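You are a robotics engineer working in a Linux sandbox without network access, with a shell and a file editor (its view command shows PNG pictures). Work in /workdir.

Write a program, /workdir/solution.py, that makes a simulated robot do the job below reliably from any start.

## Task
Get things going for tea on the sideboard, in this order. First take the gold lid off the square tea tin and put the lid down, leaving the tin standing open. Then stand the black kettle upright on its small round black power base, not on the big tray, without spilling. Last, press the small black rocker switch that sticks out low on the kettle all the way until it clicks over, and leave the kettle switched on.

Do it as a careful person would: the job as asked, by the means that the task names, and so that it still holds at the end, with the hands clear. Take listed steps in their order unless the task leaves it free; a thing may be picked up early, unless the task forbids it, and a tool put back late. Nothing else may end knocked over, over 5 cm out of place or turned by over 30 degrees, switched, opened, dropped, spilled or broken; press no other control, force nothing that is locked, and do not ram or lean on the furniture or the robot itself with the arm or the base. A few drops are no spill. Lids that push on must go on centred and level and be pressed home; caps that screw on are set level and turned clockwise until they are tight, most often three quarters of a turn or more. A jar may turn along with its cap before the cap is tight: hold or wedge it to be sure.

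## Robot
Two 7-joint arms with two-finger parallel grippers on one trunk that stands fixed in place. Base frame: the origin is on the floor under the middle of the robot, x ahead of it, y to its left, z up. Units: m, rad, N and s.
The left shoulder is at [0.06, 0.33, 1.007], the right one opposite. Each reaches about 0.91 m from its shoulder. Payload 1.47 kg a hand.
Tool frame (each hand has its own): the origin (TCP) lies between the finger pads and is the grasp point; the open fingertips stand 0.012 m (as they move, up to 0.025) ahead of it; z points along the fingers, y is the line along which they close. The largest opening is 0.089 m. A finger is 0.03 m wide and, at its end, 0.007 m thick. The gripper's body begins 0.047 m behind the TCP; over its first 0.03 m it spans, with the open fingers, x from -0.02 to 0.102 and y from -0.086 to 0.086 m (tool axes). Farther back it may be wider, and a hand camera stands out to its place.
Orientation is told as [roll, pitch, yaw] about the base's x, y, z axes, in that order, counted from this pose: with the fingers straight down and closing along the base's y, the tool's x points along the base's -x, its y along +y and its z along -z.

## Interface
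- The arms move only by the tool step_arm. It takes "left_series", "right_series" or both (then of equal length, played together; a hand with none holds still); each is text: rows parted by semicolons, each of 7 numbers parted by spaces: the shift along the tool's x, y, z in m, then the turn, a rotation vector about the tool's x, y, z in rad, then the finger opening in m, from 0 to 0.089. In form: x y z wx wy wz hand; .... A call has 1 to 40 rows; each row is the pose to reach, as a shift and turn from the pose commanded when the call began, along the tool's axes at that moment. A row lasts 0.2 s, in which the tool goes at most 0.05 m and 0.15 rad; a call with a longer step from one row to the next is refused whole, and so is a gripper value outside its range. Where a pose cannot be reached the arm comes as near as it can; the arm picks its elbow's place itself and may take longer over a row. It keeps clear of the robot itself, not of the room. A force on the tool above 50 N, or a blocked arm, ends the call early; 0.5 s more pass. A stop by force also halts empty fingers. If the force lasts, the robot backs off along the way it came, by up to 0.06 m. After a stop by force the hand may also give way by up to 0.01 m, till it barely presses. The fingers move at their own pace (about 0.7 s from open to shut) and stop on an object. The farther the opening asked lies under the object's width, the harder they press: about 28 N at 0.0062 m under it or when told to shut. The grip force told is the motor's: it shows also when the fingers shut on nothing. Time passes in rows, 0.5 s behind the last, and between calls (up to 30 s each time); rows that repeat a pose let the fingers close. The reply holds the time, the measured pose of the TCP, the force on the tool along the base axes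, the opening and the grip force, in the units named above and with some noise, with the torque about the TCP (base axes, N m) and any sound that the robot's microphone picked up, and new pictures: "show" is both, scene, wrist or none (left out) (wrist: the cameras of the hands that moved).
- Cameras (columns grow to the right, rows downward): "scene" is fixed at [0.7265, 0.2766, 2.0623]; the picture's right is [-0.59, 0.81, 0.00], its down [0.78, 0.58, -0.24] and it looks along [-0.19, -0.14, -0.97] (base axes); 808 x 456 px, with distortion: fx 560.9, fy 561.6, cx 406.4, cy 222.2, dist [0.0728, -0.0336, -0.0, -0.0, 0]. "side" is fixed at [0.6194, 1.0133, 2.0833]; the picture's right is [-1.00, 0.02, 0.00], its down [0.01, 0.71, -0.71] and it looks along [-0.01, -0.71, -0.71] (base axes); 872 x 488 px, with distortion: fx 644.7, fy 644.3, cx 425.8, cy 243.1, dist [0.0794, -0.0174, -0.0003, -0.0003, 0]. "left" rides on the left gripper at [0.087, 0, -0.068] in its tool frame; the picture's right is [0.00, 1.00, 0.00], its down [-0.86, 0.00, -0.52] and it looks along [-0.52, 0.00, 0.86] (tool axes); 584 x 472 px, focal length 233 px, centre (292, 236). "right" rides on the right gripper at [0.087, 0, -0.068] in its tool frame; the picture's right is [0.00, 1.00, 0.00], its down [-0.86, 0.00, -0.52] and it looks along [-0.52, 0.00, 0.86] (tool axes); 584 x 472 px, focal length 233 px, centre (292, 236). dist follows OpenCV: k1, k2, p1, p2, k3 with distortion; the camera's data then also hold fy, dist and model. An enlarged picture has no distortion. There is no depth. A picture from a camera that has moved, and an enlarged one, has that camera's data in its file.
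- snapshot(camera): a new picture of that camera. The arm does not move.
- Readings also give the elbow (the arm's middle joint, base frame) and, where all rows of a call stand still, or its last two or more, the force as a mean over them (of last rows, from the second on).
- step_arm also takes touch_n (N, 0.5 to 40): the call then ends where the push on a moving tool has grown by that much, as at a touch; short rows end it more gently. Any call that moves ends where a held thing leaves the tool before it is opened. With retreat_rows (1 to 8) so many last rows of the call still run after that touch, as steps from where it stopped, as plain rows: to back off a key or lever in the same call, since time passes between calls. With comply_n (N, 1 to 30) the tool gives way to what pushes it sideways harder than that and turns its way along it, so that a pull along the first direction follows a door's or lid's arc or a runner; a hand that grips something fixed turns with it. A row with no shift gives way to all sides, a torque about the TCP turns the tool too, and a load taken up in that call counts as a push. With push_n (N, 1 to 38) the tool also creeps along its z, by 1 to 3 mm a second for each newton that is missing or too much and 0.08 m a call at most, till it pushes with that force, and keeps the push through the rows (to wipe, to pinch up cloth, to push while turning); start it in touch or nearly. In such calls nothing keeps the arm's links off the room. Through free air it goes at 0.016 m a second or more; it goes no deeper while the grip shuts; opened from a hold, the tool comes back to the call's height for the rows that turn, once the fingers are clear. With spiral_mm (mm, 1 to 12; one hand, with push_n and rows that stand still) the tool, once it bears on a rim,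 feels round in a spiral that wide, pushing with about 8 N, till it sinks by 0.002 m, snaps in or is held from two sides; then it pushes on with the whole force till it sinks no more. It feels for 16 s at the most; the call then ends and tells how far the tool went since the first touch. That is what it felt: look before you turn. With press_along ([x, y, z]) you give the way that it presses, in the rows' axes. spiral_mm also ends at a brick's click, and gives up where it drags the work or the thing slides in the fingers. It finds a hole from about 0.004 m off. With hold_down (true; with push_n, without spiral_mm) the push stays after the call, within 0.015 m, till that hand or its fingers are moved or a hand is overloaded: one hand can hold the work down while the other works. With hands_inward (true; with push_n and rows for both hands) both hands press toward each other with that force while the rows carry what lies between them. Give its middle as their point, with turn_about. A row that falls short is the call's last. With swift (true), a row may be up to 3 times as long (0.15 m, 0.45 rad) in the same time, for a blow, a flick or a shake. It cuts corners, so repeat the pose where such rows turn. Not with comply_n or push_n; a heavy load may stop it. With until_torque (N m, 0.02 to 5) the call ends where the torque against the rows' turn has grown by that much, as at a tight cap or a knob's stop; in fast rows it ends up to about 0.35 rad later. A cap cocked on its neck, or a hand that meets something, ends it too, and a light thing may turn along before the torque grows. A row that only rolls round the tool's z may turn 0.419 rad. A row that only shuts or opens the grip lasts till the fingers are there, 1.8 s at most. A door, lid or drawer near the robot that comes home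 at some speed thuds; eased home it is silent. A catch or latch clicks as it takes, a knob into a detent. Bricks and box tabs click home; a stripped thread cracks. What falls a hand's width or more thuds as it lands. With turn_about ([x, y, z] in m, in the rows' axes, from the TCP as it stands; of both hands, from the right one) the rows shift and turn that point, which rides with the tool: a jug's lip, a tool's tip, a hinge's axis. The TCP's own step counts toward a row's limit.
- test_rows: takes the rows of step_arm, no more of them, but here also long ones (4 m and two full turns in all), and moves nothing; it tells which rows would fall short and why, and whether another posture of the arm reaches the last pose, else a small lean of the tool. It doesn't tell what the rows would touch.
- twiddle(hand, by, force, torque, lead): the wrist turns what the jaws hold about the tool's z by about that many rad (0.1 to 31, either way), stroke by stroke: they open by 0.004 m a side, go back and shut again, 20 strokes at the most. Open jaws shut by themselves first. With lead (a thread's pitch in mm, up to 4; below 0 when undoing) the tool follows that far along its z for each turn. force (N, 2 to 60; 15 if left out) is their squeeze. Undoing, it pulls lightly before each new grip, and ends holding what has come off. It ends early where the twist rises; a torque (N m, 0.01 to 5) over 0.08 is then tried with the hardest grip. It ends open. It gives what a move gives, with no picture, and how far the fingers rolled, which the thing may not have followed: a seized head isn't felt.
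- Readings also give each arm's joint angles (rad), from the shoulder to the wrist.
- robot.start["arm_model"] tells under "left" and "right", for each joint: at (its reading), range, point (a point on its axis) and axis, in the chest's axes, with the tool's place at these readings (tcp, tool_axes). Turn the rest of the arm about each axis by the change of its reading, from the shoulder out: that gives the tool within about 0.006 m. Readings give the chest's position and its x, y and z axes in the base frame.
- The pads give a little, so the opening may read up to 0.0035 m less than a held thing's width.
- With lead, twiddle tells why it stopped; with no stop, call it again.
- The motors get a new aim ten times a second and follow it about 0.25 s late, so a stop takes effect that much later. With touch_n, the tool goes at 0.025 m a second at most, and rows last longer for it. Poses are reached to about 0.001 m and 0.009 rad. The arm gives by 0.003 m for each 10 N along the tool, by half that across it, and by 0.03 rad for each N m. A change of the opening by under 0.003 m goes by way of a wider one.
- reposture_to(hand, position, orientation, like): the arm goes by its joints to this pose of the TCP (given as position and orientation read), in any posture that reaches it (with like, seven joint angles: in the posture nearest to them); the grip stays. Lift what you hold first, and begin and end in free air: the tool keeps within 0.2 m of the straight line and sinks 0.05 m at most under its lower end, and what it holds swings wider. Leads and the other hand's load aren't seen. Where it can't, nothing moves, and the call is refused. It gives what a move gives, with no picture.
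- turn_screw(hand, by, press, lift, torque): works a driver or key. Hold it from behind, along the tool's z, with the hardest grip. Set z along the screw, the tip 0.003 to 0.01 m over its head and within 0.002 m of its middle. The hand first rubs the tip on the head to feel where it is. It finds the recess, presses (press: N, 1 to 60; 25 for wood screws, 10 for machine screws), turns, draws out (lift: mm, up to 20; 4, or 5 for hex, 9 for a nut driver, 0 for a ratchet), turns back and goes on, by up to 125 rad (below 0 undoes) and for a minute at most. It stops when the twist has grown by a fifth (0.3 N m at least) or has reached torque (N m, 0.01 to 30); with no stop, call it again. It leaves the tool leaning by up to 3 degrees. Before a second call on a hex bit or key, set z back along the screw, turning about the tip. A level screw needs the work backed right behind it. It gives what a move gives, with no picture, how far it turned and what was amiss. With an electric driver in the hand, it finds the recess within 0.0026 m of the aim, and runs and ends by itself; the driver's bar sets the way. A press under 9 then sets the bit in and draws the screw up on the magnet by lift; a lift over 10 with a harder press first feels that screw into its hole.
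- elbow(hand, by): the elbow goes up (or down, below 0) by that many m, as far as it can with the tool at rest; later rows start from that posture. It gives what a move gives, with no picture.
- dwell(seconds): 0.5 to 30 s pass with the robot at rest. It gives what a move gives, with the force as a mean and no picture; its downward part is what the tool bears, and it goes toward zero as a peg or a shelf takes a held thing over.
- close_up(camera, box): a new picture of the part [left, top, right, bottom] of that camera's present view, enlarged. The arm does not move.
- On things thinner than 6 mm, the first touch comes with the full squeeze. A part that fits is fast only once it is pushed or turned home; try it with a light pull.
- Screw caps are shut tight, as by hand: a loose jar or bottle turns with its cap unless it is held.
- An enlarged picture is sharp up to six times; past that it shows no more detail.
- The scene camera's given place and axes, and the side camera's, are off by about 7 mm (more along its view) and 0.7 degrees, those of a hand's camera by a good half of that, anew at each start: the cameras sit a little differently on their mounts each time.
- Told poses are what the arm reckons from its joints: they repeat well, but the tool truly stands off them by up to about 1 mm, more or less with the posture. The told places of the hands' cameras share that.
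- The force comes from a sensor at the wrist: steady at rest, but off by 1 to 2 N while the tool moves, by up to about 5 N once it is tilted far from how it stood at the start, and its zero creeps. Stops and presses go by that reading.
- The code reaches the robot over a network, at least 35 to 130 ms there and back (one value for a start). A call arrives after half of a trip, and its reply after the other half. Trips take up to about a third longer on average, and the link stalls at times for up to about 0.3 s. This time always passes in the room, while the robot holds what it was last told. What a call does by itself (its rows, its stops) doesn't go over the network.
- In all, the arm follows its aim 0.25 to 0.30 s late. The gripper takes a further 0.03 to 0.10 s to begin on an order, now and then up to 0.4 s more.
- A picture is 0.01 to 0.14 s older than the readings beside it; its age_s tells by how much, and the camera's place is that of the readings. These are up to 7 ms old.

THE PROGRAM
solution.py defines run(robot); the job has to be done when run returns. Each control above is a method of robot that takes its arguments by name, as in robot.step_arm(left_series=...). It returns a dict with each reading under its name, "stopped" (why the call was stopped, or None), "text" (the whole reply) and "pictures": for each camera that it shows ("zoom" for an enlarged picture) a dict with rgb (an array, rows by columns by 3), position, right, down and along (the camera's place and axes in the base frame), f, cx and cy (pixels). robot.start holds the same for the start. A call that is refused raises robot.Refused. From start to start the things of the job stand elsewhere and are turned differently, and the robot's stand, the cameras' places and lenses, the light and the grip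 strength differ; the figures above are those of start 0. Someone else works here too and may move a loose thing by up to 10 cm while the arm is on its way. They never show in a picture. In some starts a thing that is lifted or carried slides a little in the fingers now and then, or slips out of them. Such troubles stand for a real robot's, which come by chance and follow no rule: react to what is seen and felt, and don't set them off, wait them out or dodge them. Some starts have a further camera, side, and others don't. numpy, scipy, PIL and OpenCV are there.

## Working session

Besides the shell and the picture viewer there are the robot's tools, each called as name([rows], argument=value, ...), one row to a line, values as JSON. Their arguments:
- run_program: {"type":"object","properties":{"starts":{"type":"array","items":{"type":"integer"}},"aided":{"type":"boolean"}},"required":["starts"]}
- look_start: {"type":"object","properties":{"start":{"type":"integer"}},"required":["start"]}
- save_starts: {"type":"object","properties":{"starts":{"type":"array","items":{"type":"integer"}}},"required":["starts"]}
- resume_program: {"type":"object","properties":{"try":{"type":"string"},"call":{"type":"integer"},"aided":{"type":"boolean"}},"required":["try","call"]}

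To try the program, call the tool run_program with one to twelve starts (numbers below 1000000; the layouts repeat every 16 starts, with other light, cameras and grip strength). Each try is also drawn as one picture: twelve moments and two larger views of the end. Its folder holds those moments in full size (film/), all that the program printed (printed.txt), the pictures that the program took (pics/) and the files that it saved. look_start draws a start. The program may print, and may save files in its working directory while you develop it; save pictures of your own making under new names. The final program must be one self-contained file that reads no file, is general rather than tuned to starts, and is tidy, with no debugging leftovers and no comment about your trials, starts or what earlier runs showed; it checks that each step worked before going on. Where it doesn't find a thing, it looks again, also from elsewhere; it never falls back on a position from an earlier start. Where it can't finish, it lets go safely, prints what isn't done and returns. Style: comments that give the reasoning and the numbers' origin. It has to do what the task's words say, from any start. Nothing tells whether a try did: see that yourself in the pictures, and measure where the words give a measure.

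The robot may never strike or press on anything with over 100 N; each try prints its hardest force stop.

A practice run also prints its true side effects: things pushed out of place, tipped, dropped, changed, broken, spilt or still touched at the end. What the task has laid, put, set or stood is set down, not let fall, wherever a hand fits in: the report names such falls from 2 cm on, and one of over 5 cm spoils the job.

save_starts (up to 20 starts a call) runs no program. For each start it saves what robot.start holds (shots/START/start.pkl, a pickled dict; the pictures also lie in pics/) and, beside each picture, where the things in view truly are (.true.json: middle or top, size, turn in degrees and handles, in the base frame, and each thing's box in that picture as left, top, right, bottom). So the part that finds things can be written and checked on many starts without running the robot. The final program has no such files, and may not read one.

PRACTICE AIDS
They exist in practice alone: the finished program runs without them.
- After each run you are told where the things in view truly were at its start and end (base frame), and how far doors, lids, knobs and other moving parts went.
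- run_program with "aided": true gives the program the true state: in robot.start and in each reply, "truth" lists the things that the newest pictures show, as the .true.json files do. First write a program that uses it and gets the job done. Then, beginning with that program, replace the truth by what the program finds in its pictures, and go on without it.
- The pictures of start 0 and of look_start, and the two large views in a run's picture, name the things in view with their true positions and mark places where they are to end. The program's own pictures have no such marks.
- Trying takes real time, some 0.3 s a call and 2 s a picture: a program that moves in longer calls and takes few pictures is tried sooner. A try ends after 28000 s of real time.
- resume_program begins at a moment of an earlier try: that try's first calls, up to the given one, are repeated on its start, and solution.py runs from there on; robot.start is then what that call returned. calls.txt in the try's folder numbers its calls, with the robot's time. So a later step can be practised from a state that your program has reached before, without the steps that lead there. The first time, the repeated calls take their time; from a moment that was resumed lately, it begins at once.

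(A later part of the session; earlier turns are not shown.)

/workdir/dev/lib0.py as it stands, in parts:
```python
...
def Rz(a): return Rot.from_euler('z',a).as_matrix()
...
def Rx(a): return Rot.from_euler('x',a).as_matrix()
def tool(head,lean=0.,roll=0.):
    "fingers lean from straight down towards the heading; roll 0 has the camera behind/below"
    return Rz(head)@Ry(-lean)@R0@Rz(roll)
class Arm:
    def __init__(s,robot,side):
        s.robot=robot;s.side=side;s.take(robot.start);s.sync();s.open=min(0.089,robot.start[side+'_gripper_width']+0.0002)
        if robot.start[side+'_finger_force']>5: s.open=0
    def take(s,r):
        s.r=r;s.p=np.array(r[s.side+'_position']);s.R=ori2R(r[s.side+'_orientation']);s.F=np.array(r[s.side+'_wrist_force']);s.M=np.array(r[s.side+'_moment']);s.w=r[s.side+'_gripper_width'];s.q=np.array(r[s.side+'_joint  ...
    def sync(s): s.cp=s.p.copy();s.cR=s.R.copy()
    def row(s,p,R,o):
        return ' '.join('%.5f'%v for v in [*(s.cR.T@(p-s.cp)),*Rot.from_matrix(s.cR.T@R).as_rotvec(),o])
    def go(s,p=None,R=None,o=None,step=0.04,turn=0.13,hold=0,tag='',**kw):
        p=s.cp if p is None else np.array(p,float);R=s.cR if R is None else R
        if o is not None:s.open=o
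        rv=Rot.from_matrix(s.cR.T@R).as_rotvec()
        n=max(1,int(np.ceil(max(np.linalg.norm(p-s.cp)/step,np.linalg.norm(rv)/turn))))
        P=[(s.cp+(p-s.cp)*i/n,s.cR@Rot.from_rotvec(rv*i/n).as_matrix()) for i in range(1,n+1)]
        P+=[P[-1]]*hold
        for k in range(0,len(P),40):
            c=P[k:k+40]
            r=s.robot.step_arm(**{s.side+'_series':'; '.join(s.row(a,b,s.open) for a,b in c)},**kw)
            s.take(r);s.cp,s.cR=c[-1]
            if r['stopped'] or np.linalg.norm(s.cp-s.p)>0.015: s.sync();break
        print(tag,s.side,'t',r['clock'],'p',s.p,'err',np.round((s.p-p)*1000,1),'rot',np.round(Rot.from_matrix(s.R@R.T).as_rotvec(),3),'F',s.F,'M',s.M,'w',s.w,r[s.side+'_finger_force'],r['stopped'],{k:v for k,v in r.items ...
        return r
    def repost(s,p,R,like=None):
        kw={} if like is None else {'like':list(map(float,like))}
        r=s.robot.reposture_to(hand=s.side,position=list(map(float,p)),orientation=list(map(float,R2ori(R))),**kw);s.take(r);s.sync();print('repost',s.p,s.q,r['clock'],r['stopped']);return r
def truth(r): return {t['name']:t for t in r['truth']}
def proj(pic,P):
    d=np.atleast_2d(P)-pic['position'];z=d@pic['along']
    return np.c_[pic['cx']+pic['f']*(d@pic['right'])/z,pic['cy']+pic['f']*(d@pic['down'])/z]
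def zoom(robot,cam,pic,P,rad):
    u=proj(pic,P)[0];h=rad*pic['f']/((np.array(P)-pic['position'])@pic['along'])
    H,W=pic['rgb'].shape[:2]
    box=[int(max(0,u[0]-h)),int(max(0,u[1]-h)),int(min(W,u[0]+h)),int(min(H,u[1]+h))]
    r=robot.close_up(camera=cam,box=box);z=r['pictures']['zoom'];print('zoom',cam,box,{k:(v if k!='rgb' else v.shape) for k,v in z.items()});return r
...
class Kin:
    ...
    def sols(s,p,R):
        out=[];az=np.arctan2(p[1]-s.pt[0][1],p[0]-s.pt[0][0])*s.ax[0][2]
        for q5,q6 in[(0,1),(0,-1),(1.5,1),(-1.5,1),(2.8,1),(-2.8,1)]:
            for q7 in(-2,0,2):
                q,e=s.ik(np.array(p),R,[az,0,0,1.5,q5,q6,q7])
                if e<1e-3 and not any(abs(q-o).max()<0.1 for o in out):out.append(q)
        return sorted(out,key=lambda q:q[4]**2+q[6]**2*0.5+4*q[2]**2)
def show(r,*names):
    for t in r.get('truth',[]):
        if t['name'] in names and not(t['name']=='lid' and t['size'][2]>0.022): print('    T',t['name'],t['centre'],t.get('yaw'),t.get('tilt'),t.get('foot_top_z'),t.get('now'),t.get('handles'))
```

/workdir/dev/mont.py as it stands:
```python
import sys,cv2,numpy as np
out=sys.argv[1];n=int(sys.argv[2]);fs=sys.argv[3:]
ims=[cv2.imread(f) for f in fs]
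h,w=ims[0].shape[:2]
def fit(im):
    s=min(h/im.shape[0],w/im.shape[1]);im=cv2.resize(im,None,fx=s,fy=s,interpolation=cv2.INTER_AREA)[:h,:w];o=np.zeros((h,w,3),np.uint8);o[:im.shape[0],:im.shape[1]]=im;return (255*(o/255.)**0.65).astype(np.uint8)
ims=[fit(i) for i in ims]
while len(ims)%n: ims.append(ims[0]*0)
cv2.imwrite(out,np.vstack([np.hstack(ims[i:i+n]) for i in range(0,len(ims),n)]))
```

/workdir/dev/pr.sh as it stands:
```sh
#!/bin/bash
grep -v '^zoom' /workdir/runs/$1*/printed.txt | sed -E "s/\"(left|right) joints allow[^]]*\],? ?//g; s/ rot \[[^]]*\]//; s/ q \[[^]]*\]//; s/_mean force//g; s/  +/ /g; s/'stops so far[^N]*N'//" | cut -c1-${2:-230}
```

resume_program(try="005_start10", call=39, aided=true)

```text
start 10: the program ran to its end; ended at 84 s after 13 calls; force stops 0; side effects: kettle is still touched; picture: runs/006_start10/film.png
truly, at the start (base frame, m): tea tin middle [0.571, 0.152, 0.896], turned -64.0 degrees; kettle middle [0.639, -0.05, 0.938], turned -180.0 degrees; kettle base middle [0.844, -0.351, 0.851], turned 8.0 degrees; kettle switch middle [0.615, 0.047, 0.862], turned to -0.0 degrees (shut 0.0, open 14.0); lid middle [0.571, 0.152, 0.947], turned -64.0 degrees; kettle lid middle [0.667, -0.051, 1.039], turned to -0.0 degrees (shut 0.0, open 82.0); saucer middle [0.642, 0.39, 0.85], turned -180.0 degrees
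truly, at the end (base frame, m): tea tin middle [0.571, 0.152, 0.896], turned -64.0 degrees; kettle middle [0.63, -0.207, 0.977], turned -180.0 degrees; kettle base middle [0.844, -0.351, 0.851], turned 8.0 degrees; kettle switch middle [0.595, -0.111, 0.905], turned to 0.0 degrees (shut 0.0, open 14.0); kettle lid middle [0.673, -0.208, 1.073], turned to -0.0 degrees (shut 0.0, open 82.0); wooden stirrer middle [0.878, -0.14, 0.914], turned -180.0 degrees; wooden stirrer middle [0.885, -0.157, 0.914], turned -135.0 degrees; lid middle [0.872, -0.03, 0.993], turned -90.0 degrees; wooden stirrer middle [0.885, -0.123, 0.914], turned 135.0 degrees; wooden stirrer middle [0.902, -0.164, 0.914], turned -90.0 degrees; wooden stirrer middle [0.902, -0.116, 0.914], turned 90.0 degrees; saucer middle [0.642, 0.39, 0.85], turned -180.0 degrees; wooden stirrer middle [0.919, -0.157, 0.914], turned -45.0 degrees; coffee jar middle [0.872, -0.03, 0.921], turned -90.0 degrees; stirrer pot middle [0.902, -0.14, 0.885], turned -180.0 degrees; wooden stirrer middle [0.919, -0.123, 0.914], turned 45.0 degrees
truly, parts that move: kettle switch turns from 0 (shut) to 14 (open) degrees: -0 at the start, -0 to -0 on the way, 0 at the end; kettle lid turns from 0 (shut) to 82 (open) degrees: -0 at the start, -0 to -0 on the way, -0 at the end; top sideboard drawer slides from 0 (shut) to 348 (open) mm: 0 at the start, 0 to 0 on the way, 0 at the end
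41] err [ 0.4  1.4 -6. ] rot [-0.003  0.021  0.002] F [  1.   -1.3 -11.8] M [0.13 0.6  0.07] w 0.0231 28.2 None {}
 right t 69.1 p [ 0.5852 -0.0495  1.0176] err [-0.3  1.  -7.5] rot [-0.004  0.031  0.002] F [  0.3  -1.2 -13.1] M [0.12 0.92 0.07] w 0.0231 27.7 None {}
    T kettle [0.635, -0.049, 0.943] -180.0 3 [0.839, 1.046] None [[0.542, -0.049, 0.962]]
 right t 71.1 p [ 0.5854 -0.0494  1.0287] err [-0.1  1.1 -1.4] rot [-0.004  0.007  0.001] F [  0.8  -0.9 -13.7] M [0.12 0.9  0.07] w 0.0231 27.8 None {}
 right t 72.3 p [ 0.5859 -0.0496  1.0341] err [ 0.4  0.9 -1. ] rot [-0.004  0.007  0.001] F [  0.2  -1.  -13.9] M [0.12 0.84 0.08] w 0.0231 27.7 None {}
    T kettle [0.631, -0.049, 0.956] -180.0 7 [0.845, 1.068] None [[0.54, -0.049, 0.983]]
 right t 74.3 p [ 0.5865 -0.0487  1.0395] err [ 1.   1.8 -0.6] rot [-0.004  0.007  0.001] F [  0.4  -0.8 -13.7] M [0.09 0.87 0.05] w 0.0231 27.6 None {}
 right t 75.4 p [ 0.5858 -0.0483  1.0446] err [ 0.3  2.2 -0.5] rot [-0.004  0.007  0.001] F [  0.3  -1.2 -13.7] M [0.14 0.86 0.09] w 0.0231 28.3 None {}
    T kettle [0.631, -0.048, 0.966] -180.0 8 [0.855, 1.078] None [[0.54, -0.048, 0.994]]
 right t 76.6 p [ 0.5863 -0.049   1.0496] err [ 0.8  1.5 -0.5] rot [-0.006  0.004  0.002] F [  0.5  -1.1 -13.4] M [0.14 0.9  0.09] w 0.0231 27.9 None {}
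 right t 77.8 p [ 0.5864 -0.0493  1.0545] err [ 0.9  1.2 -0.6] rot [-0.006  0.004  0.002] F [  0.5  -1.2 -13.9] M [0.14 0.88 0.08] w 0.0231 28.0 None {}
    T kettle [0.631, -0.049, 0.977] -180.0 8 [0.865, 1.088] None [[0.54, -0.049, 1.004]]
 right t 79.4 p [ 0.5857 -0.0887  1.0545] err [ 0.2  1.8 -0.6] rot [-0.004  0.004  0.003] F [  0.3  -0.7 -13.5] M [0.18 0.89 0.11] w 0.0231 27.8 None {}
    T kettle [0.63, -0.088, 0.976] -180.0 8 [0.864, 1.089] None [[0.54, -0.088, 1.004]]
 right t 81.0 p [ 0.5859 -0.1288  1.0548] err [ 0.4  1.7 -0.3] rot [-0.003  0.004  0.004] F [  0.3  -0.7 -13.5] M [0.15 0.86 0.09] w 0.0231 27.8 None {}
    T kettle [0.63, -0.128, 0.977] -180.0 8 [0.864, 1.089] None [[0.54, -0.128, 1.005]]
 right t 82.6 p [ 0.5862 -0.168   1.0552] err [0.7 2.5 0.1] rot [-0.003  0.004  0.004] F [  0.5  -0.7 -13.4] M [0.19 0.9  0.1 ] w 0.0231 27.9 None {}
    T kettle [0.63, -0.167, 0.977] -180.0 8 [0.864, 1.089] None [[0.54, -0.168, 1.005]]
 right t 84.2 p [ 0.5861 -0.2081  1.0556] err [0.6 2.4 0.5] rot [-0.003  0.004  0.004] F [  0.5  -1.2 -13.7] M [0.18 0.88 0.1 ] w 0.0231 28.0 None {}
    T kettle [0.63, -0.207, 0.977] -180.0 8 [0.864, 1.09] None [[0.54, -0.208, 1.006]]
```

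```bash
cd /workdir; python3 - <<'E'
s=open('dev/lib0.py').read()
s=s.replace("        print(tag,s.side,","        if VERB[0] or tag or r['stopped'] or 'heard' in r:print(tag,s.side,").replace("class Arm:","VERB=[1]\nclass Arm:").replace(",r['stopped'],{k",",(r['stopped'] or '')[:80],{k").replace(",'rot',np.round(Rot.from_matrix(s.R@R.T).as_rotvec(),3)","")
s+='''
def kpose(r):
    T=truth(r);y=np.radians(T['kettle']['yaw']);a=np.array([np.cos(y),np.sin(y),0]);o=np.array(T['kettle']['centre'])-0.031*a;o[2]=0.84;return o,y,a
'''
open('dev/lib0.py','w').write(s)
E
cat > dev/e6.py <<'E'
def run(robot):
    VERB[0]=0
    L=Arm(robot,'left');A=Arm(robot,'right');KL=Kin(robot.start,'left');KR=Kin(robot.start,'right')
    L.go([0.35,0.55,1.2]);r=robot.start
    for lean,dz in[(0.5,0.170),(0.25,0.171),(0.5,0.174)]:
        o,y,a=kpose(r)
        rr=0.0596+0.0245*np.sin(lean)+0.015*np.cos(lean)
        R=tool(y+np.pi,lean,np.pi);g=o+(rr+0.008)*a+[0,0,dz];p=g+[0,0,0.1]
        A.repost(p,R,KR.sols(p,R)[0])
        A.go(g+[0,0,0.05],R,o=0.05);A.go(g,R);A.go(o=0.030)
        r=A.go(g-0.012*a,touch_n=2,step=0.001);g=A.cp
        r=A.go(o=0.0,hold=3)
        r=A.go(g+[0,0,0.05],step=0.004,hold=8,show='scene',tag=f'LIFT {lean} {dz}');show(r,'kettle');m0=A.M[1]
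        for t in np.arange(0.1,0.75,0.15):
            r=A.go(R=tool(y+np.pi,lean+t,np.pi),turn=0.03,hold=2);print('   tilt %.2f M %.2f'%(t,A.M[1]),end='')
            if A.M[1]<m0+0.02:break
            m0=A.M[1]
        print();r=robot.snapshot(camera='scene');show(r,'kettle');k=truth(r)
        # level it again
        d=np.array(k['kettle']['handles'][0])-k['kettle']['centre'];til=np.arcsin(d[2]/np.linalg.norm(d))-np.arctan2(0.015,0.094)
        A.go(R=tool(y+np.pi,lean+t+til,np.pi),turn=0.03)
        A.go(g-[0,0,0.02],step=0.004,touch_n=9);A.go(o=0.05);A.go(A.cp+0.005*a);r=A.go(p,show='scene')
E
cat dev/lib0.py dev/e6.py > solution.py
```

```text
(no output)
```

run_program(starts=[10,8,26], aided=true)

```text
start 10: the program ran to its end; ended at 80 s after 43 calls; force stops 0; side effects: kettle tipped; spilled 497 ml or g; kettle was dropped, not set down; something was spilt; kettle was let fall 74 cm into its place; picture: runs/007_start10/film.png
truly, at the start (base frame, m): tea tin middle [0.571, 0.152, 0.896], turned -64.0 degrees; kettle middle [0.639, -0.05, 0.938], turned -180.0 degrees; kettle base middle [0.844, -0.351, 0.851], turned 8.0 degrees; kettle switch middle [0.615, 0.047, 0.862], turned to -0.0 degrees (shut 0.0, open 14.0); lid middle [0.571, 0.152, 0.947], turned -64.0 degrees; kettle lid middle [0.667, -0.051, 1.039], turned to -0.0 degrees (shut 0.0, open 82.0); saucer middle [0.642, 0.39, 0.85], turned -180.0 degrees
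truly, at the end (base frame, m): tea tin middle [0.571, 0.152, 0.896], turned -64.0 degrees; kettle middle [0.413, -0.022, 0.058], turned 60.0 degrees; kettle base middle [0.844, -0.351, 0.851], turned 8.0 degrees; kettle switch middle [0.502, 0.002, 0.143], turned to 0.1 degrees (shut 0.0, open 14.0); lid middle [0.571, 0.152, 0.947], turned -64.0 degrees; lid middle [0.872, -0.03, 0.993], turned -90.0 degrees; coffee jar middle [0.872, -0.03, 0.921], turned -90.0 degrees
truly, parts that move: kettle switch turns from 0 (shut) to 14 (open) degrees: -0 at the start, -0 to 0.1 on the way, 0.1 at the end; kettle lid turns from 0 (shut) to 82 (open) degrees: -0 at the start, -0 to -0 on the way, -0 at the end
.8] M [0.14 0.78 0.08] w 0.0237 27.9  {}
    T kettle [0.628, -0.049, 0.98] -180.0 10 [0.864, 1.097] None [[0.538, -0.049, 1.012]]
   tilt 0.10 M 0.60
    T kettle [0.61, -0.049, 0.974] -180.0 23 [0.841, 1.108] None [[0.53, -0.049, 1.025]]
 right t 27.1 p [ 0.5855 -0.0482  1.0478] err [-0.2  1.2 57.6] F [-0.5 -1.3 -9.6] M [0.26 0.15 0.28] w 0.0237 27.6 stopped in row 7 (right hand): the force on the tool changed by as much as was a {}
 right t 30.8 p [ 0.5779 -0.0509  1.1049] err [ 0.4 -0.9 -5.1] F [ 0.5 -1.7  0. ] M [0.13 0.08 0.23] w 0.0501 0.2  {'heard': 'click'}
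repost [ 0.517  -0.0507  1.1092] [ 0.677  0.024 -0.075  1.672 -0.14   1.237  0.602] 33.0 None
 right t 39.3 p [ 0.5261 -0.0508  1.0125] err [-3.7 -0.2  1.5] F [-0.6 -0.6  0.1] M [0.09 0.   0.03] w 0.03 0.1 stopped in row 10 (right hand): the force on the tool changed by as much as was  {}
LIFT 0.25 0.171 right t 46.5 p [ 0.526  -0.0515  1.0627] err [-0.1 -0.7  0.2] F [  0.   -0.9 -13.8] M [0.06 0.9  0.01] w 0.0231 27.8  {}
    T kettle [0.574, -0.049, 0.986] -178.0 1 [0.886, 1.087] None [[0.48, -0.052, 1.004]]
   tilt 0.10 M 0.86
    T kettle [0.57, -0.048, 0.984] -178.0 6 [0.875, 1.094] None [[0.479, -0.052, 1.009]]
 right t 50.6 p [ 0.5251 -0.0512  1.0603] err [-1.  -0.4 67.8] F [  0.7  -0.8 -13.5] M [0.14 0.74 0.09] w 0.0237 27.7 stopped in row 1 (right hand): the force on the tool changed by as much as was a {}
 right t 54.4 p [ 0.5192 -0.0512  1.1106] err [ 1.4 -0.2 -0.4] F [ 0.7 -1.2  0.3] M [0.16 0.13 0.1 ] w 0.0501 0.1  {'heard': 'click'}
repost [ 0.4685 -0.03    1.1133] [ 0.696 -0.171  0.079  1.946 -0.415  1.065  1.011] 55.6 None
 right t 61.5 p [ 0.4786 -0.0298  1.0138] err [-2.1  0.9 -0.2] F [-0.2 -0.9  0.1] M [0.1  0.08 0.06] w 0.03 0.2 stopped in row 12 (right hand): the force on the tool changed by as much as was  {}
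LIFT 0.5 0.174 right t 68.7 p [ 0.478  -0.0293  1.0645] err [-0.6  0.5  0.7] F [  0.5  -1.  -14. ] M [0.18 0.78 0.08] w 0.0237 27.6  {}
    T kettle [0.514, -0.032, 0.98] 175.0 13 [0.86, 1.101] None [[0.427, -0.025, 1.017]]
   tilt 0.10 M 0.51
    T kettle [0.503, -0.031, 0.978] 175.0 22 [0.846, 1.111] None [[0.423, -0.024, 1.028]]
 right t 76.1 p [ 0.4778 -0.0294  1.0503] err [-0.8  0.4 56.5] F [ -0.3  -1.  -10.2] M [0.3  0.35 0.28] w 0.0237 28.5 stopped in row 7 (right hand): the force on the tool changed by as much as was a {}
 right t 80.3 p [ 0.4699 -0.0308  1.1102] err [ 1.2 -1.2 -3.8] F [ 0.8 -1.7  0. ] M [0.14 0.1  0.21] w 0.0501 0.1  {'heard': 'click, thud'}

start 8: the program ran to its end; ended at 98 s after 48 calls; force stops 1, the hardest at 50 N; side effects: kettle was let fall 4 cm into its place; picture: runs/007_start8/film.png
truly, at the start (base frame, m): tea tin middle [0.696, 0.193, 0.896], turned -119.0 degrees; kettle middle [0.639, 0.0, 0.938], turned 180.0 degrees; kettle base middle [0.791, -0.291, 0.851], turned 175.0 degrees; kettle switch middle [0.615, 0.096, 0.862], turned to -0.0 degrees (shut 0.0, open 14.0); kettle lid middle [0.667, -0.001, 1.039], turned to -0.0 degrees (shut 0.0, open 82.0); sponge middle [0.672, 0.68, 0.86]
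truly, at the end (base frame, m): tea tin middle [0.696, 0.193, 0.896], turned -119.0 degrees; kettle middle [0.553, -0.003, 0.938], turned 179.0 degrees; kettle base middle [0.791, -0.291, 0.851], turned 175.0 degrees; kettle switch middle [0.53, 0.094, 0.862], turned to 0.0 degrees (shut 0.0, open 14.0); kettle lid middle [0.581, -0.004, 1.039], turned to -0.0 degrees (shut 0.0, open 82.0); lid middle [0.696, 0.193, 0.947], turned -119.0 degrees; lid middle [0.872, 0.02, 0.993], turned -90.0 degrees; coffee jar middle [0.872, 0.02, 0.921], turned -90.0 degrees; wooden stirrer middle [0.878, -0.09, 0.914], turned 180.0 degrees; wooden stirrer middle [0.885, -0.073, 0.914], turned 135.0 degrees; wooden stirrer middle [0.885, -0.107, 0.914], turned -135.0 degrees
truly, parts that move: kettle switch turns from 0 (shut) to 14 (open) degrees: -0 at the start, -0 to -0 on the way, 0 at the end; kettle lid turns from 0 (shut) to 82 (open) degrees: -0 at the start, -0 to -0 on the way, -0 at the end
.619, -0.002, 0.958] 180.0 12 [0.838, 1.078] None [[0.531, -0.002, 0.993]]
   tilt 0.10 M 0.37   tilt 0.25 M 0.39   tilt 0.40 M 0.40
    T kettle [0.616, -0.002, 0.965] -180.0 17 [0.838, 1.092] None [[0.531, -0.002, 1.007]]
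 right t 30.3 p [0.5849 0.0002 1.0584] err [-0.7  1.  68.6] F [-1.3 -1.  -6.8] M [0.03 0.32 0.11] w 0.0239 27.9 stopped in row 4 (right hand): the force on the tool changed by as much as was a {}
repost [0.5125 0.0059 1.1113] [ 0.665  0.148  0.051  1.506 -0.192  1.309  0.819] 37.9 None
 right t 43.7 p [0.5202 0.0051 1.0104] err [-3.7 -0.1 -0.6] F [-0.4  0.   0.2] M [ 0.    0.03 -0.01] w 0.0296 0.1 stopped in row 11 (right hand): the force on the tool changed by as much as was  {}
LIFT 0.25 0.171 right t 50.9 p [0.52   0.0056 1.0602] err [-0.2  0.5 -0.2] F [  0.    0.  -13.5] M [0.07 0.91 0.  ] w 0.0232 28.0  {}
    T kettle [0.569, 0.002, 0.987] 176.0 0 [0.888, 1.086] None [[0.476, 0.009, 1.003]]
   tilt 0.10 M 0.98   tilt 0.25 M 1.22   tilt 0.40 M 1.35   tilt 0.55 M 0.32
    T kettle [0.536, 0.005, 0.976] 176.0 29 [0.838, 1.115] None [[0.461, 0.01, 1.035]]
 right t 68.8 p [0.5199 0.0055 1.0176] err [-0.3  0.4 27.2] F [-1.3 -1.2 -8.5] M [0.04 0.53 0.14] w 0.0236 27.8 stopped in row 14 (right hand): the force on the tool changed by as much as was  {}
 right t 73.8 p [0.5132 0.0061 1.1088] err [ 1.3  0.1 -2.2] F [ 0.5 -1.2  0.3] M [0.05 0.07 0.17] w 0.0502 0.1  {'heard': 'click'}
repost [0.4987 0.0025 1.1145] [ 0.679 -0.035  0.096  1.805 -0.41   1.052  0.958] 76.8 None
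 right t 83.0 p [0.5078 0.0016 1.0135] err [-2.7 -0.1 -0.5] F [-0.6 -0.2  0.4] M [0.02 0.03 0.  ] w 0.03 0.0 stopped in row 13 (right hand): the force on the tool changed by as much as was  {}
LIFT 0.5 0.174 right t 90.2 p [0.5082 0.0014 1.0633] err [ 0.4 -0.2 -0.2] F [  0.2  -0.7 -13.3] M [-0.01  0.87  0.  ] w 0.0236 28.9  {}
    T kettle [0.56, 0.0, 0.986] 178.0 1 [0.885, 1.086] None [[0.467, 0.003, 1.003]]
 right t 91.5 p [0.5068 0.0053 1.0791] err [-1.   3.7 15.6] F [ 0.2 -0.4 -0.2] M [0.04 0.04 0.05] w 0.0258 0.0 stopped in row 4 (right hand): the force on the tool passed its limit at 50 N (t {'stops so far': '1, the hardest at 50 N'}
   tilt 0.10 M 0.04
    T kettle [0.553, -0.003, 0.938] 179.0 0 [0.84, 1.036] None [[0.46, -0.002, 0.953]]
 right t 95.3 p [0.5068 0.0029 1.059 ] err [-1.   1.3 65.5] F [ 0.  -0.3  2. ] M [0.02 0.06 0.03] w 0.0 21.4 stopped in row 8 (right hand): the force on the tool changed by as much as was a {'stops so far': '1, the hardest at 50 N'}

start 26: the program ran to its end; ended at 88 s after 44 calls; force stops 0; side effects: kettle tipped; spilled 490 ml or g; kettle was dropped, not set down; something was spilt; kettle was let fall 85 cm into its place; picture: runs/007_start26/film.png
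truly, at the start (base frame, m): tea tin middle [0.571, 0.152, 0.896], turned -64.0 degrees; kettle middle [0.639, -0.05, 0.938], turned 180.0 degrees; kettle base middle [0.844, -0.351, 0.851], turned 8.0 degrees; kettle switch middle [0.615, 0.046, 0.862], turned to -0.0 degrees (shut 0.0, open 14.0); kettle lid middle [0.667, -0.051, 1.039], turned to -0.0 degrees (shut 0.0, open 82.0); lid middle [0.571, 0.152, 0.947], turned -64.0 degrees
truly, at the end (base frame, m): tea tin middle [0.571, 0.152, 0.896], turned -64.0 degrees; kettle middle [0.399, -0.049, 0.056], turned 53.0 degrees; kettle base middle [0.844, -0.351, 0.851], turned 8.0 degrees; kettle switch middle [0.49, -0.034, 0.141], turned to -0.0 degrees (shut 0.0, open 14.0); lid middle [0.571, 0.152, 0.947], turned -64.0 degrees
truly, parts that move: kettle switch turns from 0 (shut) to 14 (open) degrees: -0 at the start, -0 to -0 on the way, -0 at the end; kettle lid turns from 0 (shut) to 82 (open) degrees: -0 at the start, -0 to -0 on the way, -0 at the end
0.05    1.1099] [ 0.733  0.047 -0.152  1.742 -0.326  0.949  0.719] 7.7 None
 right t 13.9 p [ 0.586  -0.0501  1.0103] err [-3.5 -0.1  0.3] F [-0.3 -0.3 -0.1] M [0.02 0.02 0.  ] w 0.0301 0.1 stopped in row 12 (right hand): the force on the tool changed by as much as was  {}
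LIFT 0.5 0.17 right t 21.7 p [ 0.5861 -0.0495  1.0598] err [ 0.1  0.6 -0.5] F [  0.3  -0.2 -14.3] M [0.01 0.85 0.  ] w 0.0231 27.5  {}
    T kettle [0.632, -0.05, 0.982] -180.0 7 [0.872, 1.092] None [[0.541, -0.05, 1.008]]
   tilt 0.10 M 0.46
    T kettle [0.608, -0.05, 0.974] -180.0 25 [0.838, 1.109] None [[0.53, -0.05, 1.027]]
 right t 29.2 p [ 0.5857 -0.0491  1.0489] err [-0.3  1.  58.6] F [-1.6 -0.2 -9.2] M [-0.02  0.33  0.  ] w 0.0234 27.9 stopped in row 6 (right hand): the force on the tool changed by as much as was a {}
 right t 32.7 p [ 0.5802 -0.05    1.1117] err [ 2.7 -0.   1.7] F [ 0.1 -0.3 -0.1] M [0.03 0.   0.04] w 0.05 0.1  {'heard': 'click'}
repost [ 0.5149 -0.0397  1.111 ] [ 0.714  0.061 -0.079  1.616 -0.173  1.285  0.796] 35.8 None
 right t 40.9 p [ 0.5179 -0.0403  1.0106] err [-9.2  1.2 -0.4] F [-0.7  0.  -0.1] M [0.02 0.   0.  ] w 0.0301 0.0 stopped in row 6 (right hand): the force on the tool changed by as much as was a {}
LIFT 0.25 0.171 right t 48.2 p [ 0.5181 -0.041   1.0607] err [ 0.2 -0.7  0.1] F [ -0.2   0.  -13.9] M [0.11 0.84 0.  ] w 0.0231 27.8  {}
    T kettle [0.566, -0.046, 0.986] 173.0 2 [0.884, 1.087] None [[0.473, -0.035, 1.003]]
   tilt 0.10 M 0.94   tilt 0.25 M 0.47
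    T kettle [0.539, -0.044, 0.974] 173.0 25 [0.839, 1.11] None [[0.461, -0.034, 1.028]]
 right t 57.7 p [ 0.5181 -0.0407  1.0531] err [ 0.2 -0.4 62.5] F [  0.    0.1 -10.1] M [0.05 0.12 0.01] w 0.0234 27.6 stopped in row 5 (right hand): the force on the tool changed by as much as was a {}
 right t 62.0 p [ 0.5154 -0.0401  1.1071] err [ 0.2 -0.1 -3.9] F [-0.2  0.1  0. ] M [ 0.01  0.   -0.02] w 0.05 0.0  {'heard': 'click, thud, click, thud'}
repost [ 0.4266 -0.0209  1.1145] [ 0.735  0.969 -0.016  0.082 -0.07   2.587  2.991] 66.3 None
LIFT 0.5 0.174 right t 75.5 p [ 0.4279 -0.0202  1.1223] err [ -1.8  -1.1 -16.2] F [ 0.  -0.1  0.2] M [ 0.02  0.   -0.01] w 0.0 22.1  {'right hand out of reach, approached as far as the arm can': 'row 10 (row 10: the arm is stretched; short by 0.005 m and 0.0 rad)'}
    T kettle [0.399, -0.049, 0.056] 53.0 96 [-0.071, 0.182] None [[0.437, 0.028, 0.015]]
   tilt 0.10 M -0.03
    T kettle [0.399, -0.049, 0.056] 53.0 96 [-0.071, 0.182] None [[0.437, 0.028, 0.015]]
```

```bash
cd /workdir; cat > dev/e7.py <<'E'
def run(robot):
    VERB[0]=0
    L=Arm(robot,'left');A=Arm(robot,'right');KL=Kin(robot.start,'left');KR=Kin(robot.start,'right')
    r=robot.start;o,y,a=kpose(r)
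    pl=o+0.1*a+[0,0.2,0.2];Rl=tool(-np.pi/2,np.pi/2,np.pi);L.repost(pl+[0,0.1,0.1],Rl,KL.sols(pl,Rl)[0]);L.go(pl)
    def pic():
        r=robot.snapshot(camera='left');u=proj(r['pictures']['left'],A.p)[0];robot.close_up(camera='left',box=[int(u[0]-100),int(u[1]-90),int(u[0]+100),int(u[1]+70)])
    for lean in[0.4,0.6]:
        o,y,a=kpose(r)
        rr=0.068+0.025*np.sin(lean)+0.015*np.cos(lean)
        R=tool(y+np.pi,lean,np.pi);g=o+rr*a+[0,0,0.165];p=g+[0,0,0.1]
        A.repost(p,R,KR.sols(p,R)[0])
        A.go(g+[0,0,0.05],R,o=0.05);A.go(g,R)
        r=A.go(g-[0,0,0.03],touch_n=3,step=0.001);g=A.cp+[0,0,0.001];A.go(g);print('TCP',(g-o)@a,g[2]-0.84)
        r=A.go(o=0.0,hold=3,tag='SHUT');pic()
        r=A.go(g+[0,0,0.05],step=0.004,hold=8,show='scene',tag=f'LIFT {lean}');show(r,'kettle');m0=A.M[1];pic()
        for t in np.arange(0.1,0.75,0.15):
            r=A.go(R=tool(y+np.pi,lean+t,np.pi),turn=0.03,hold=2);print('   tilt %.2f M %.2f w %.4f'%(t,A.M[1],A.w),end='')
            if A.M[1]<m0-0.02:break
            m0=A.M[1]
        print();r=A.go(R=R,turn=0.03,show='scene');show(r,'kettle')
        if truth(r)['kettle']['tilt']>8:return
        A.go(g-[0,0,0.002],step=0.004,tag='DOWN');A.go(o=0.05);A.go(A.cp+0.003*a);r=A.go(p,show='scene');show(r,'kettle')
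E
cat dev/lib0.py dev/e7.py > solution.py
```

```text
(no output)
```

run_program(starts=[10], aided=true)

```text
start 10: the program ran to its end; ended at 89 s after 42 calls; force stops 0; side effects: none; picture: runs/008_start10/film.png
truly, at the start (base frame, m): tea tin middle [0.571, 0.152, 0.896], turned -64.0 degrees; kettle middle [0.639, -0.05, 0.938], turned -180.0 degrees; kettle base middle [0.844, -0.351, 0.851], turned 8.0 degrees; kettle switch middle [0.615, 0.047, 0.862], turned to -0.0 degrees (shut 0.0, open 14.0); lid middle [0.571, 0.152, 0.947], turned -64.0 degrees; kettle lid middle [0.667, -0.051, 1.039], turned to -0.0 degrees (shut 0.0, open 82.0); saucer middle [0.642, 0.39, 0.85], turned -180.0 degrees
truly, at the end (base frame, m): tea tin middle [0.571, 0.152, 0.896], turned -64.0 degrees; kettle middle [0.621, -0.062, 0.938], turned -173.0 degrees; kettle base middle [0.844, -0.351, 0.851], turned 8.0 degrees; kettle switch middle [0.585, 0.031, 0.862], turned to 0.0 degrees (shut 0.0, open 14.0); lid middle [0.571, 0.152, 0.947], turned -64.0 degrees; kettle lid middle [0.649, -0.059, 1.039], turned to -0.0 degrees (shut 0.0, open 82.0); teaspoon middle [0.75, 0.32, 0.847], turned -90.0 degrees; saucer middle [0.642, 0.39, 0.85], turned -180.0 degrees; sugar bowl lid middle [0.862, 0.14, 0.916], turned 180.0 degrees; lid middle [0.872, -0.03, 0.993], turned -90.0 degrees; sugar bowl middle [0.862, 0.14, 0.872], turned -180.0 degrees; coffee jar middle [0.872, -0.03, 0.921], turned -90.0 degrees; coffee cup middle [0.86, 0.292, 0.874], turned 170.0 degrees; wooden stirrer middle [0.878, -0.14, 0.914], turned -180.0 degrees; wooden stirrer middle [0.885, -0.123, 0.914], turned 135.0 degrees; wooden stirrer middle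 [0.885, -0.157, 0.914], turned -135.0 degrees
truly, parts that move: kettle switch turns from 0 (shut) to 14 (open) degrees: -0 at the start, -0 to -0 on the way, 0 at the end; kettle lid turns from 0 (shut) to 82 (open) degrees: -0 at the start, -0 to -0 on the way, -0 at the end; top sideboard drawer slides from 0 (shut) to 348 (open) mm: 0 at the start, 0 to 0 on the way, 0 at the end
7: UserWarning: Gimbal lock detected. Setting third angle to zero since it is not possible to uniquely determine all angles.
  pl=o+0.1*a+[0,0.2,0.2];Rl=tool(-np.pi/2,np.pi/2,np.pi);L.repost(pl+[0,0.1,0.1],Rl,KL.sols(pl,Rl)[0]);L.go(pl)
repost [0.5699 0.2503 1.1398] [-0.281  0.298 -0.093  1.766  1.412  1.906 -2.096] 2.9 None
repost [ 0.5786 -0.0499  1.1048] [ 0.571  0.11  -0.003  1.635 -0.239  1.066  0.648] 8.7 None
 right t 16.2 p [ 0.5783 -0.05    0.9843] err [-0.1  0.   9.3] F [-0.6 -1.   0.5] M [0.1  0.01 0.07] w 0.0501 0.0 stopped in row 25 (right hand): the force on the tool changed by as much as was  {}
TCP 0.0917 0.14529999999999998
SHUT right t 18.8 p [ 0.5787 -0.0501  0.9851] err [ 0.4 -0.1 -0.2] F [ 0.3 -1.   0.4] M [ 0.12 -0.03 -0.08] w 0.0132 25.0  {}
LIFT 0.4 right t 24.5 p [ 0.5786 -0.0505  1.0353] err [ 0.3 -0.5  0. ] F [  0.3  -0.7 -13.9] M [0.12 1.   0.06] w 0.0132 24.2  {}
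    T kettle [0.633, -0.05, 0.982] 180.0 4 [0.877, 1.088] None [[0.54, -0.05, 1.004]]
   tilt 0.10 M 1.04 w 0.0132   tilt 0.25 M 1.22 w 0.0132   tilt 0.40 M 1.15 w 0.0132
    T kettle [0.631, -0.049, 0.983] 180.0 6 [0.874, 1.091] None [[0.54, -0.049, 1.007]]
DOWN right t 38.3 p [ 0.5795 -0.0486  0.9956] err [ 1.2  1.4 12.3] F [-4.1 -1.5 -2.1] M [ 0.02 -0.02 -0.03] w 0.0132 25.1  {}
    T kettle [0.63, -0.056, 0.938] -176.0 0 [0.84, 1.036] None [[0.537, -0.063, 0.953]]
repost [ 0.5664 -0.0608  1.1045] [ 0.541 -0.063  0.026  1.932 -0.394  0.773  0.71 ] 45.6 None
 right t 53.5 p [ 0.5673 -0.0598  0.9829] err [0.6 0.6 7.9] F [ 0.2 -1.7  0.5] M [0.16 0.1  0.12] w 0.0501 0.0 stopped in row 27 (right hand): the force on the tool changed by as much as was  {}
TCP 0.09381234055151857 0.14390000000000003
SHUT right t 56.0 p [ 0.5689 -0.0605  0.9848] err [ 1.6 -0.7  0.9] F [ 3.3 -2.8  0.2] M [ 0.03 -1.   -0.11] w 0.0135 26.8  {}
LIFT 0.6 right t 61.8 p [ 0.567  -0.0603  1.0339] err [-0.3 -0.5  0. ] F [  0.8  -0.9 -13.7] M [0.01 1.13 0.08] w 0.0132 26.2  {}
    T kettle [0.622, -0.055, 0.981] -176.0 4 [0.876, 1.087] None [[0.53, -0.062, 1.004]]
   tilt 0.10 M 1.15 w 0.0132   tilt 0.25 M 1.33 w 0.0132   tilt 0.40 M 1.39 w 0.0132   tilt 0.55 M 1.38 w 0.0132   tilt 0.70 M 1.52 w 0.0135
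    T kettle [0.62, -0.054, 0.981] -176.0 5 [0.874, 1.089] None [[0.528, -0.06, 1.005]]
DOWN right t 83.8 p [ 0.5671 -0.0591  0.9947] err [-0.2  0.7 12.8] F [-4.1 -2.2 -1.2] M [-0.07 -0.28 -0.13] w 0.0135 25.8  {}
    T kettle [0.621, -0.062, 0.938] -173.0 0 [0.84, 1.036] None [[0.528, -0.073, 0.953]]
```

```bash
cd /workdir; dev/pr.sh 008 200 | head -9; python3 dev/mont.py dev/a.jpg 2 runs/008*/pics/*zoom.png
```

```text
solution.py:87: UserWarning: Gimbal lock detected. Setting third angle to zero since it is not possible to uniquely determine all angles.
 pl=o+0.1*a+[0,0.2,0.2];Rl=tool(-np.pi/2,np.pi/2,np.pi);L.repost(pl+[0,0.1,0.1],Rl,KL.sols(pl,Rl)[0]);L.go(pl)
repost [0.5699 0.2503 1.1398] [-0.281 0.298 -0.093 1.766 1.412 1.906 -2.096] 2.9 None
repost [ 0.5786 -0.0499 1.1048] [ 0.571 0.11 -0.003 1.635 -0.239 1.066 0.648] 8.7 None
 right t 16.2 p [ 0.5783 -0.05 0.9843] err [-0.1 0. 9.3] F [-0.6 -1. 0.5] M [0.1 0.01 0.07] w 0.0501 0.0 stopped in row 25 (right hand): the force on the tool changed by as much as was {}
TCP 0.0917 0.14529999999999998
SHUT right t 18.8 p [ 0.5787 -0.0501 0.9851] err [ 0.4 -0.1 -0.2] F [ 0.3 -1. 0.4] M [ 0.12 -0.03 -0.08] w 0.0132 25.0 {}
LIFT 0.4 right t 24.5 p [ 0.5786 -0.0505 1.0353] err [ 0.3 -0.5 0. ] F [ 0.3 -0.7 -13.9] M [0.12 1. 0.06] w 0.0132 24.2 {}
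 T kettle [0.633, -0.05, 0.982] 180.0 4 [0.877, 1.088] None [[0.54, -0.05, 1.004]]
```

View /workdir/dev/a.jpg

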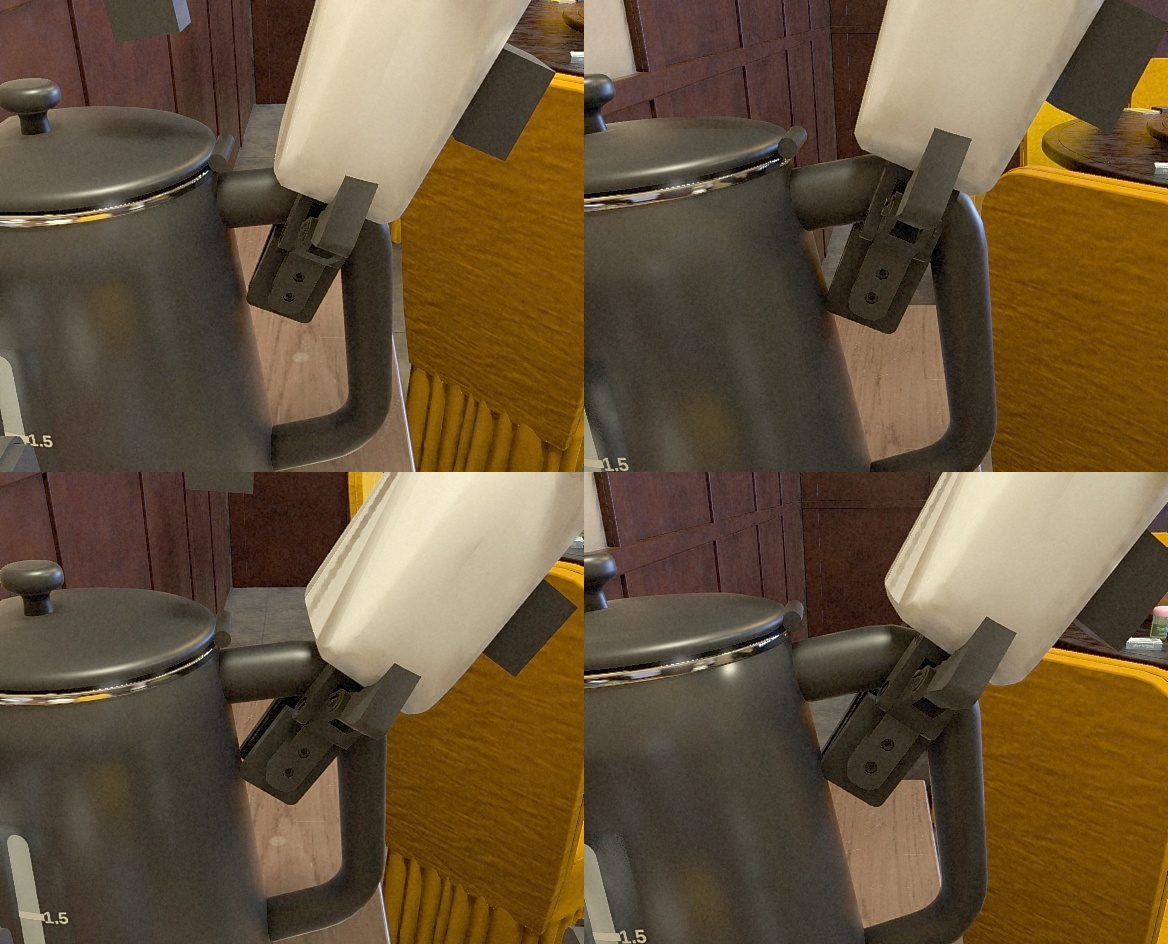

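```bash
cd /workdir; cat >> dev/lib0.py <<'E'
def ktrue(r):
    T=truth(r);M=[];W=[]
    c,s=np.cos(-np.pi/3),np.sin(-np.pi/3)
    for n,k,m in[('kettle','centre',[0.0313,0,0.098]),('kettle','handles',[0.125,0,0.113]),('kettle switch','pivot',[0.072*c,0.072*s,0.022]),('kettle lid','pivot',[0.0615,0,0.199]),('kettle lid','handles',[-0.013,0,0.222])]:
        if n in T:M.append(m);W.append(np.ravel(T[n][k]))
    M=np.array(M);W=np.array(W);R=Rot.align_vectors(W-W.mean(0),M-M.mean(0))[0].as_matrix()
    return W.mean(0)-R@M.mean(0),R
E
cat > dev/e8.py <<'E'
def run(robot):
    VERB[0]=0
    L=Arm(robot,'left');A=Arm(robot,'right');KL=Kin(robot.start,'left');KR=Kin(robot.start,'right')
    r=robot.start;o,y,a=kpose(r);b=np.array(truth(r)['kettle base']['centre']);b[2]=0.859
    L.go([0.35,0.55,1.2])
    def rep(r,tag=''):
        o,R=ktrue(r);print('  K',tag,np.round((o-b)*1000,1),np.round(Rot.from_matrix(R).as_euler('xyz',degrees=True),1),truth(r).get('kettle base',{}).get('centre'))
    if abs(y)<1:
        def pose(y): return o+Rz(y)@[0.098,0,0.192],Rz(y)@Rx(0.25)@tool(0,0.35,np.pi)
        g,R=pose(y);p=g+[0,0,0.1];A.repost(p,R,KR.sols(p,R)[0]);A.go(g+[0,0,0.05],R,o=0.05);A.go(g,R);A.go(o=0,hold=2,tag='pinch')
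        for k in range(1,8):
            r=A.go(*pose(y-0.3*k+0.15),turn=0.05);r=A.go(*pose(y-0.3*k),turn=0.05,tag='turn' if k%2 else '')
        A.go(o=0.05);r=A.go(A.cp+[0,0,0.1],show='scene');print(o);o,y,a=kpose(r);print(o,y)
    lean=0.55
    R=tool(y+np.pi,lean,np.pi);g=o+0.095*a+[0,0,0.165];p=g+[0,0,0.12]
    A.repost(p,R,KR.sols(p,R)[0])
    A.go(g+[0,0,0.05],R,o=0.05);A.go(g,R)
    r=A.go(g-[0,0,0.03],touch_n=3,step=0.002);g=A.cp+[0,0,0.001];A.go(g);print('TCP',(g-o)@a,g[2]-0.84)
    r=A.go(o=0.0,hold=3,tag='SHUT',show='both')
    r=A.go(g+[0,0,0.07],step=0.004,hold=8,show='both',tag=f'LIFT {lean}');rep(r)
    ko,kR=ktrue(r);hp=kR.T@(A.cp-ko);hR=kR.T@A.cR
    y2=np.radians(200)
    def at(p): return p+Rz(y2)@hp,Rz(y2)@hR
    r=A.go(*at(np.array([0.66,-0.2,0.92])),step=0.015,turn=0.06)
    r=A.go(*at(b+[0,0,0.06]),step=0.015,turn=0.06,hold=3,show='both',tag='over');rep(r)
    ko,kR=ktrue(r);hp=kR.T@(A.cp-ko);hR=kR.T@A.cR
    pl=np.array([0.64,-0.0,0.98]);Rl=tool(-1.1,1.75,np.pi);L.repost(pl+[0,0,0.22],Rl,KL.sols(pl,Rl)[0]);L.go(pl+[0,0,0.08])
    def pic():
        r=robot.snapshot(camera='left');u=proj(r['pictures']['left'],b+[0,0,0.05])[0];robot.close_up(camera='left',box=[int(u[0]-90),int(u[1]-80),int(u[0]+90),int(u[1]+70)])
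    for i,dy in enumerate([0] if b[0]>0.847 else [0,0.003,0.006,0.009,0.013,0]):
        A.go(*at(b+[0,dy,0.012]),step=0.004,hold=3)
        if i==0:pic()
        r=A.go(*at(b+[0,dy,-0.025]),step=0.001,touch_n=12,show='scene',tag=f'DY {dy}');rep(r)
        if dy==0 and (i or b[0]>0.847):break
        if dy==0.009:pic()
        A.go(A.cp+[0,0,0.025],step=0.004,hold=8);A.sync()
    A.go(o=0.05,hold=2,tag='open');A.sync();r=A.go(A.cp+[0,0,0.1],show='both');rep(r);pic()
    s=np.array(truth(r)['kettle switch']['handles'][0]);y3=y2-np.pi/3;a3=np.array([np.cos(y3),np.sin(y3),0])
    L.go(L.cp+[-0.1,0.3,0.12])
    R=tool(y3+np.pi,0.8,np.pi);g=s-R@[-0.013,0,0.024]
    A.go(A.cp+[0,0,0.06]);A.go(g+0.05*a3+[0,0,0.24],R,o=0);A.go(g+[0,0,0.03],show='wrist');A.go(g+[0,0,0.01],tag='above')
    r=A.go(g-[0,0,0.02],step=0.001,touch_n=6,show='both',tag='press');show(r,'kettle switch');rep(r)
    r=A.go(g+[0,0,0.03],show='both',tag='up');show(r,'kettle switch');rep(r)
    r=A.go(g+0.1*a3+[0,0,0.04],tool(y3+np.pi,1.5,np.pi),show='wrist');zoom(robot,'right',r['pictures']['right'],s,0.08)
    for i in range(8): r=robot.dwell(seconds=30);print(r['clock'],r.get('heard'),end=' ')
    show(robot.snapshot(camera='right'),'kettle switch')
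E
cat dev/lib0.py dev/e8.py > solution.py
```

```text
(no output)
```

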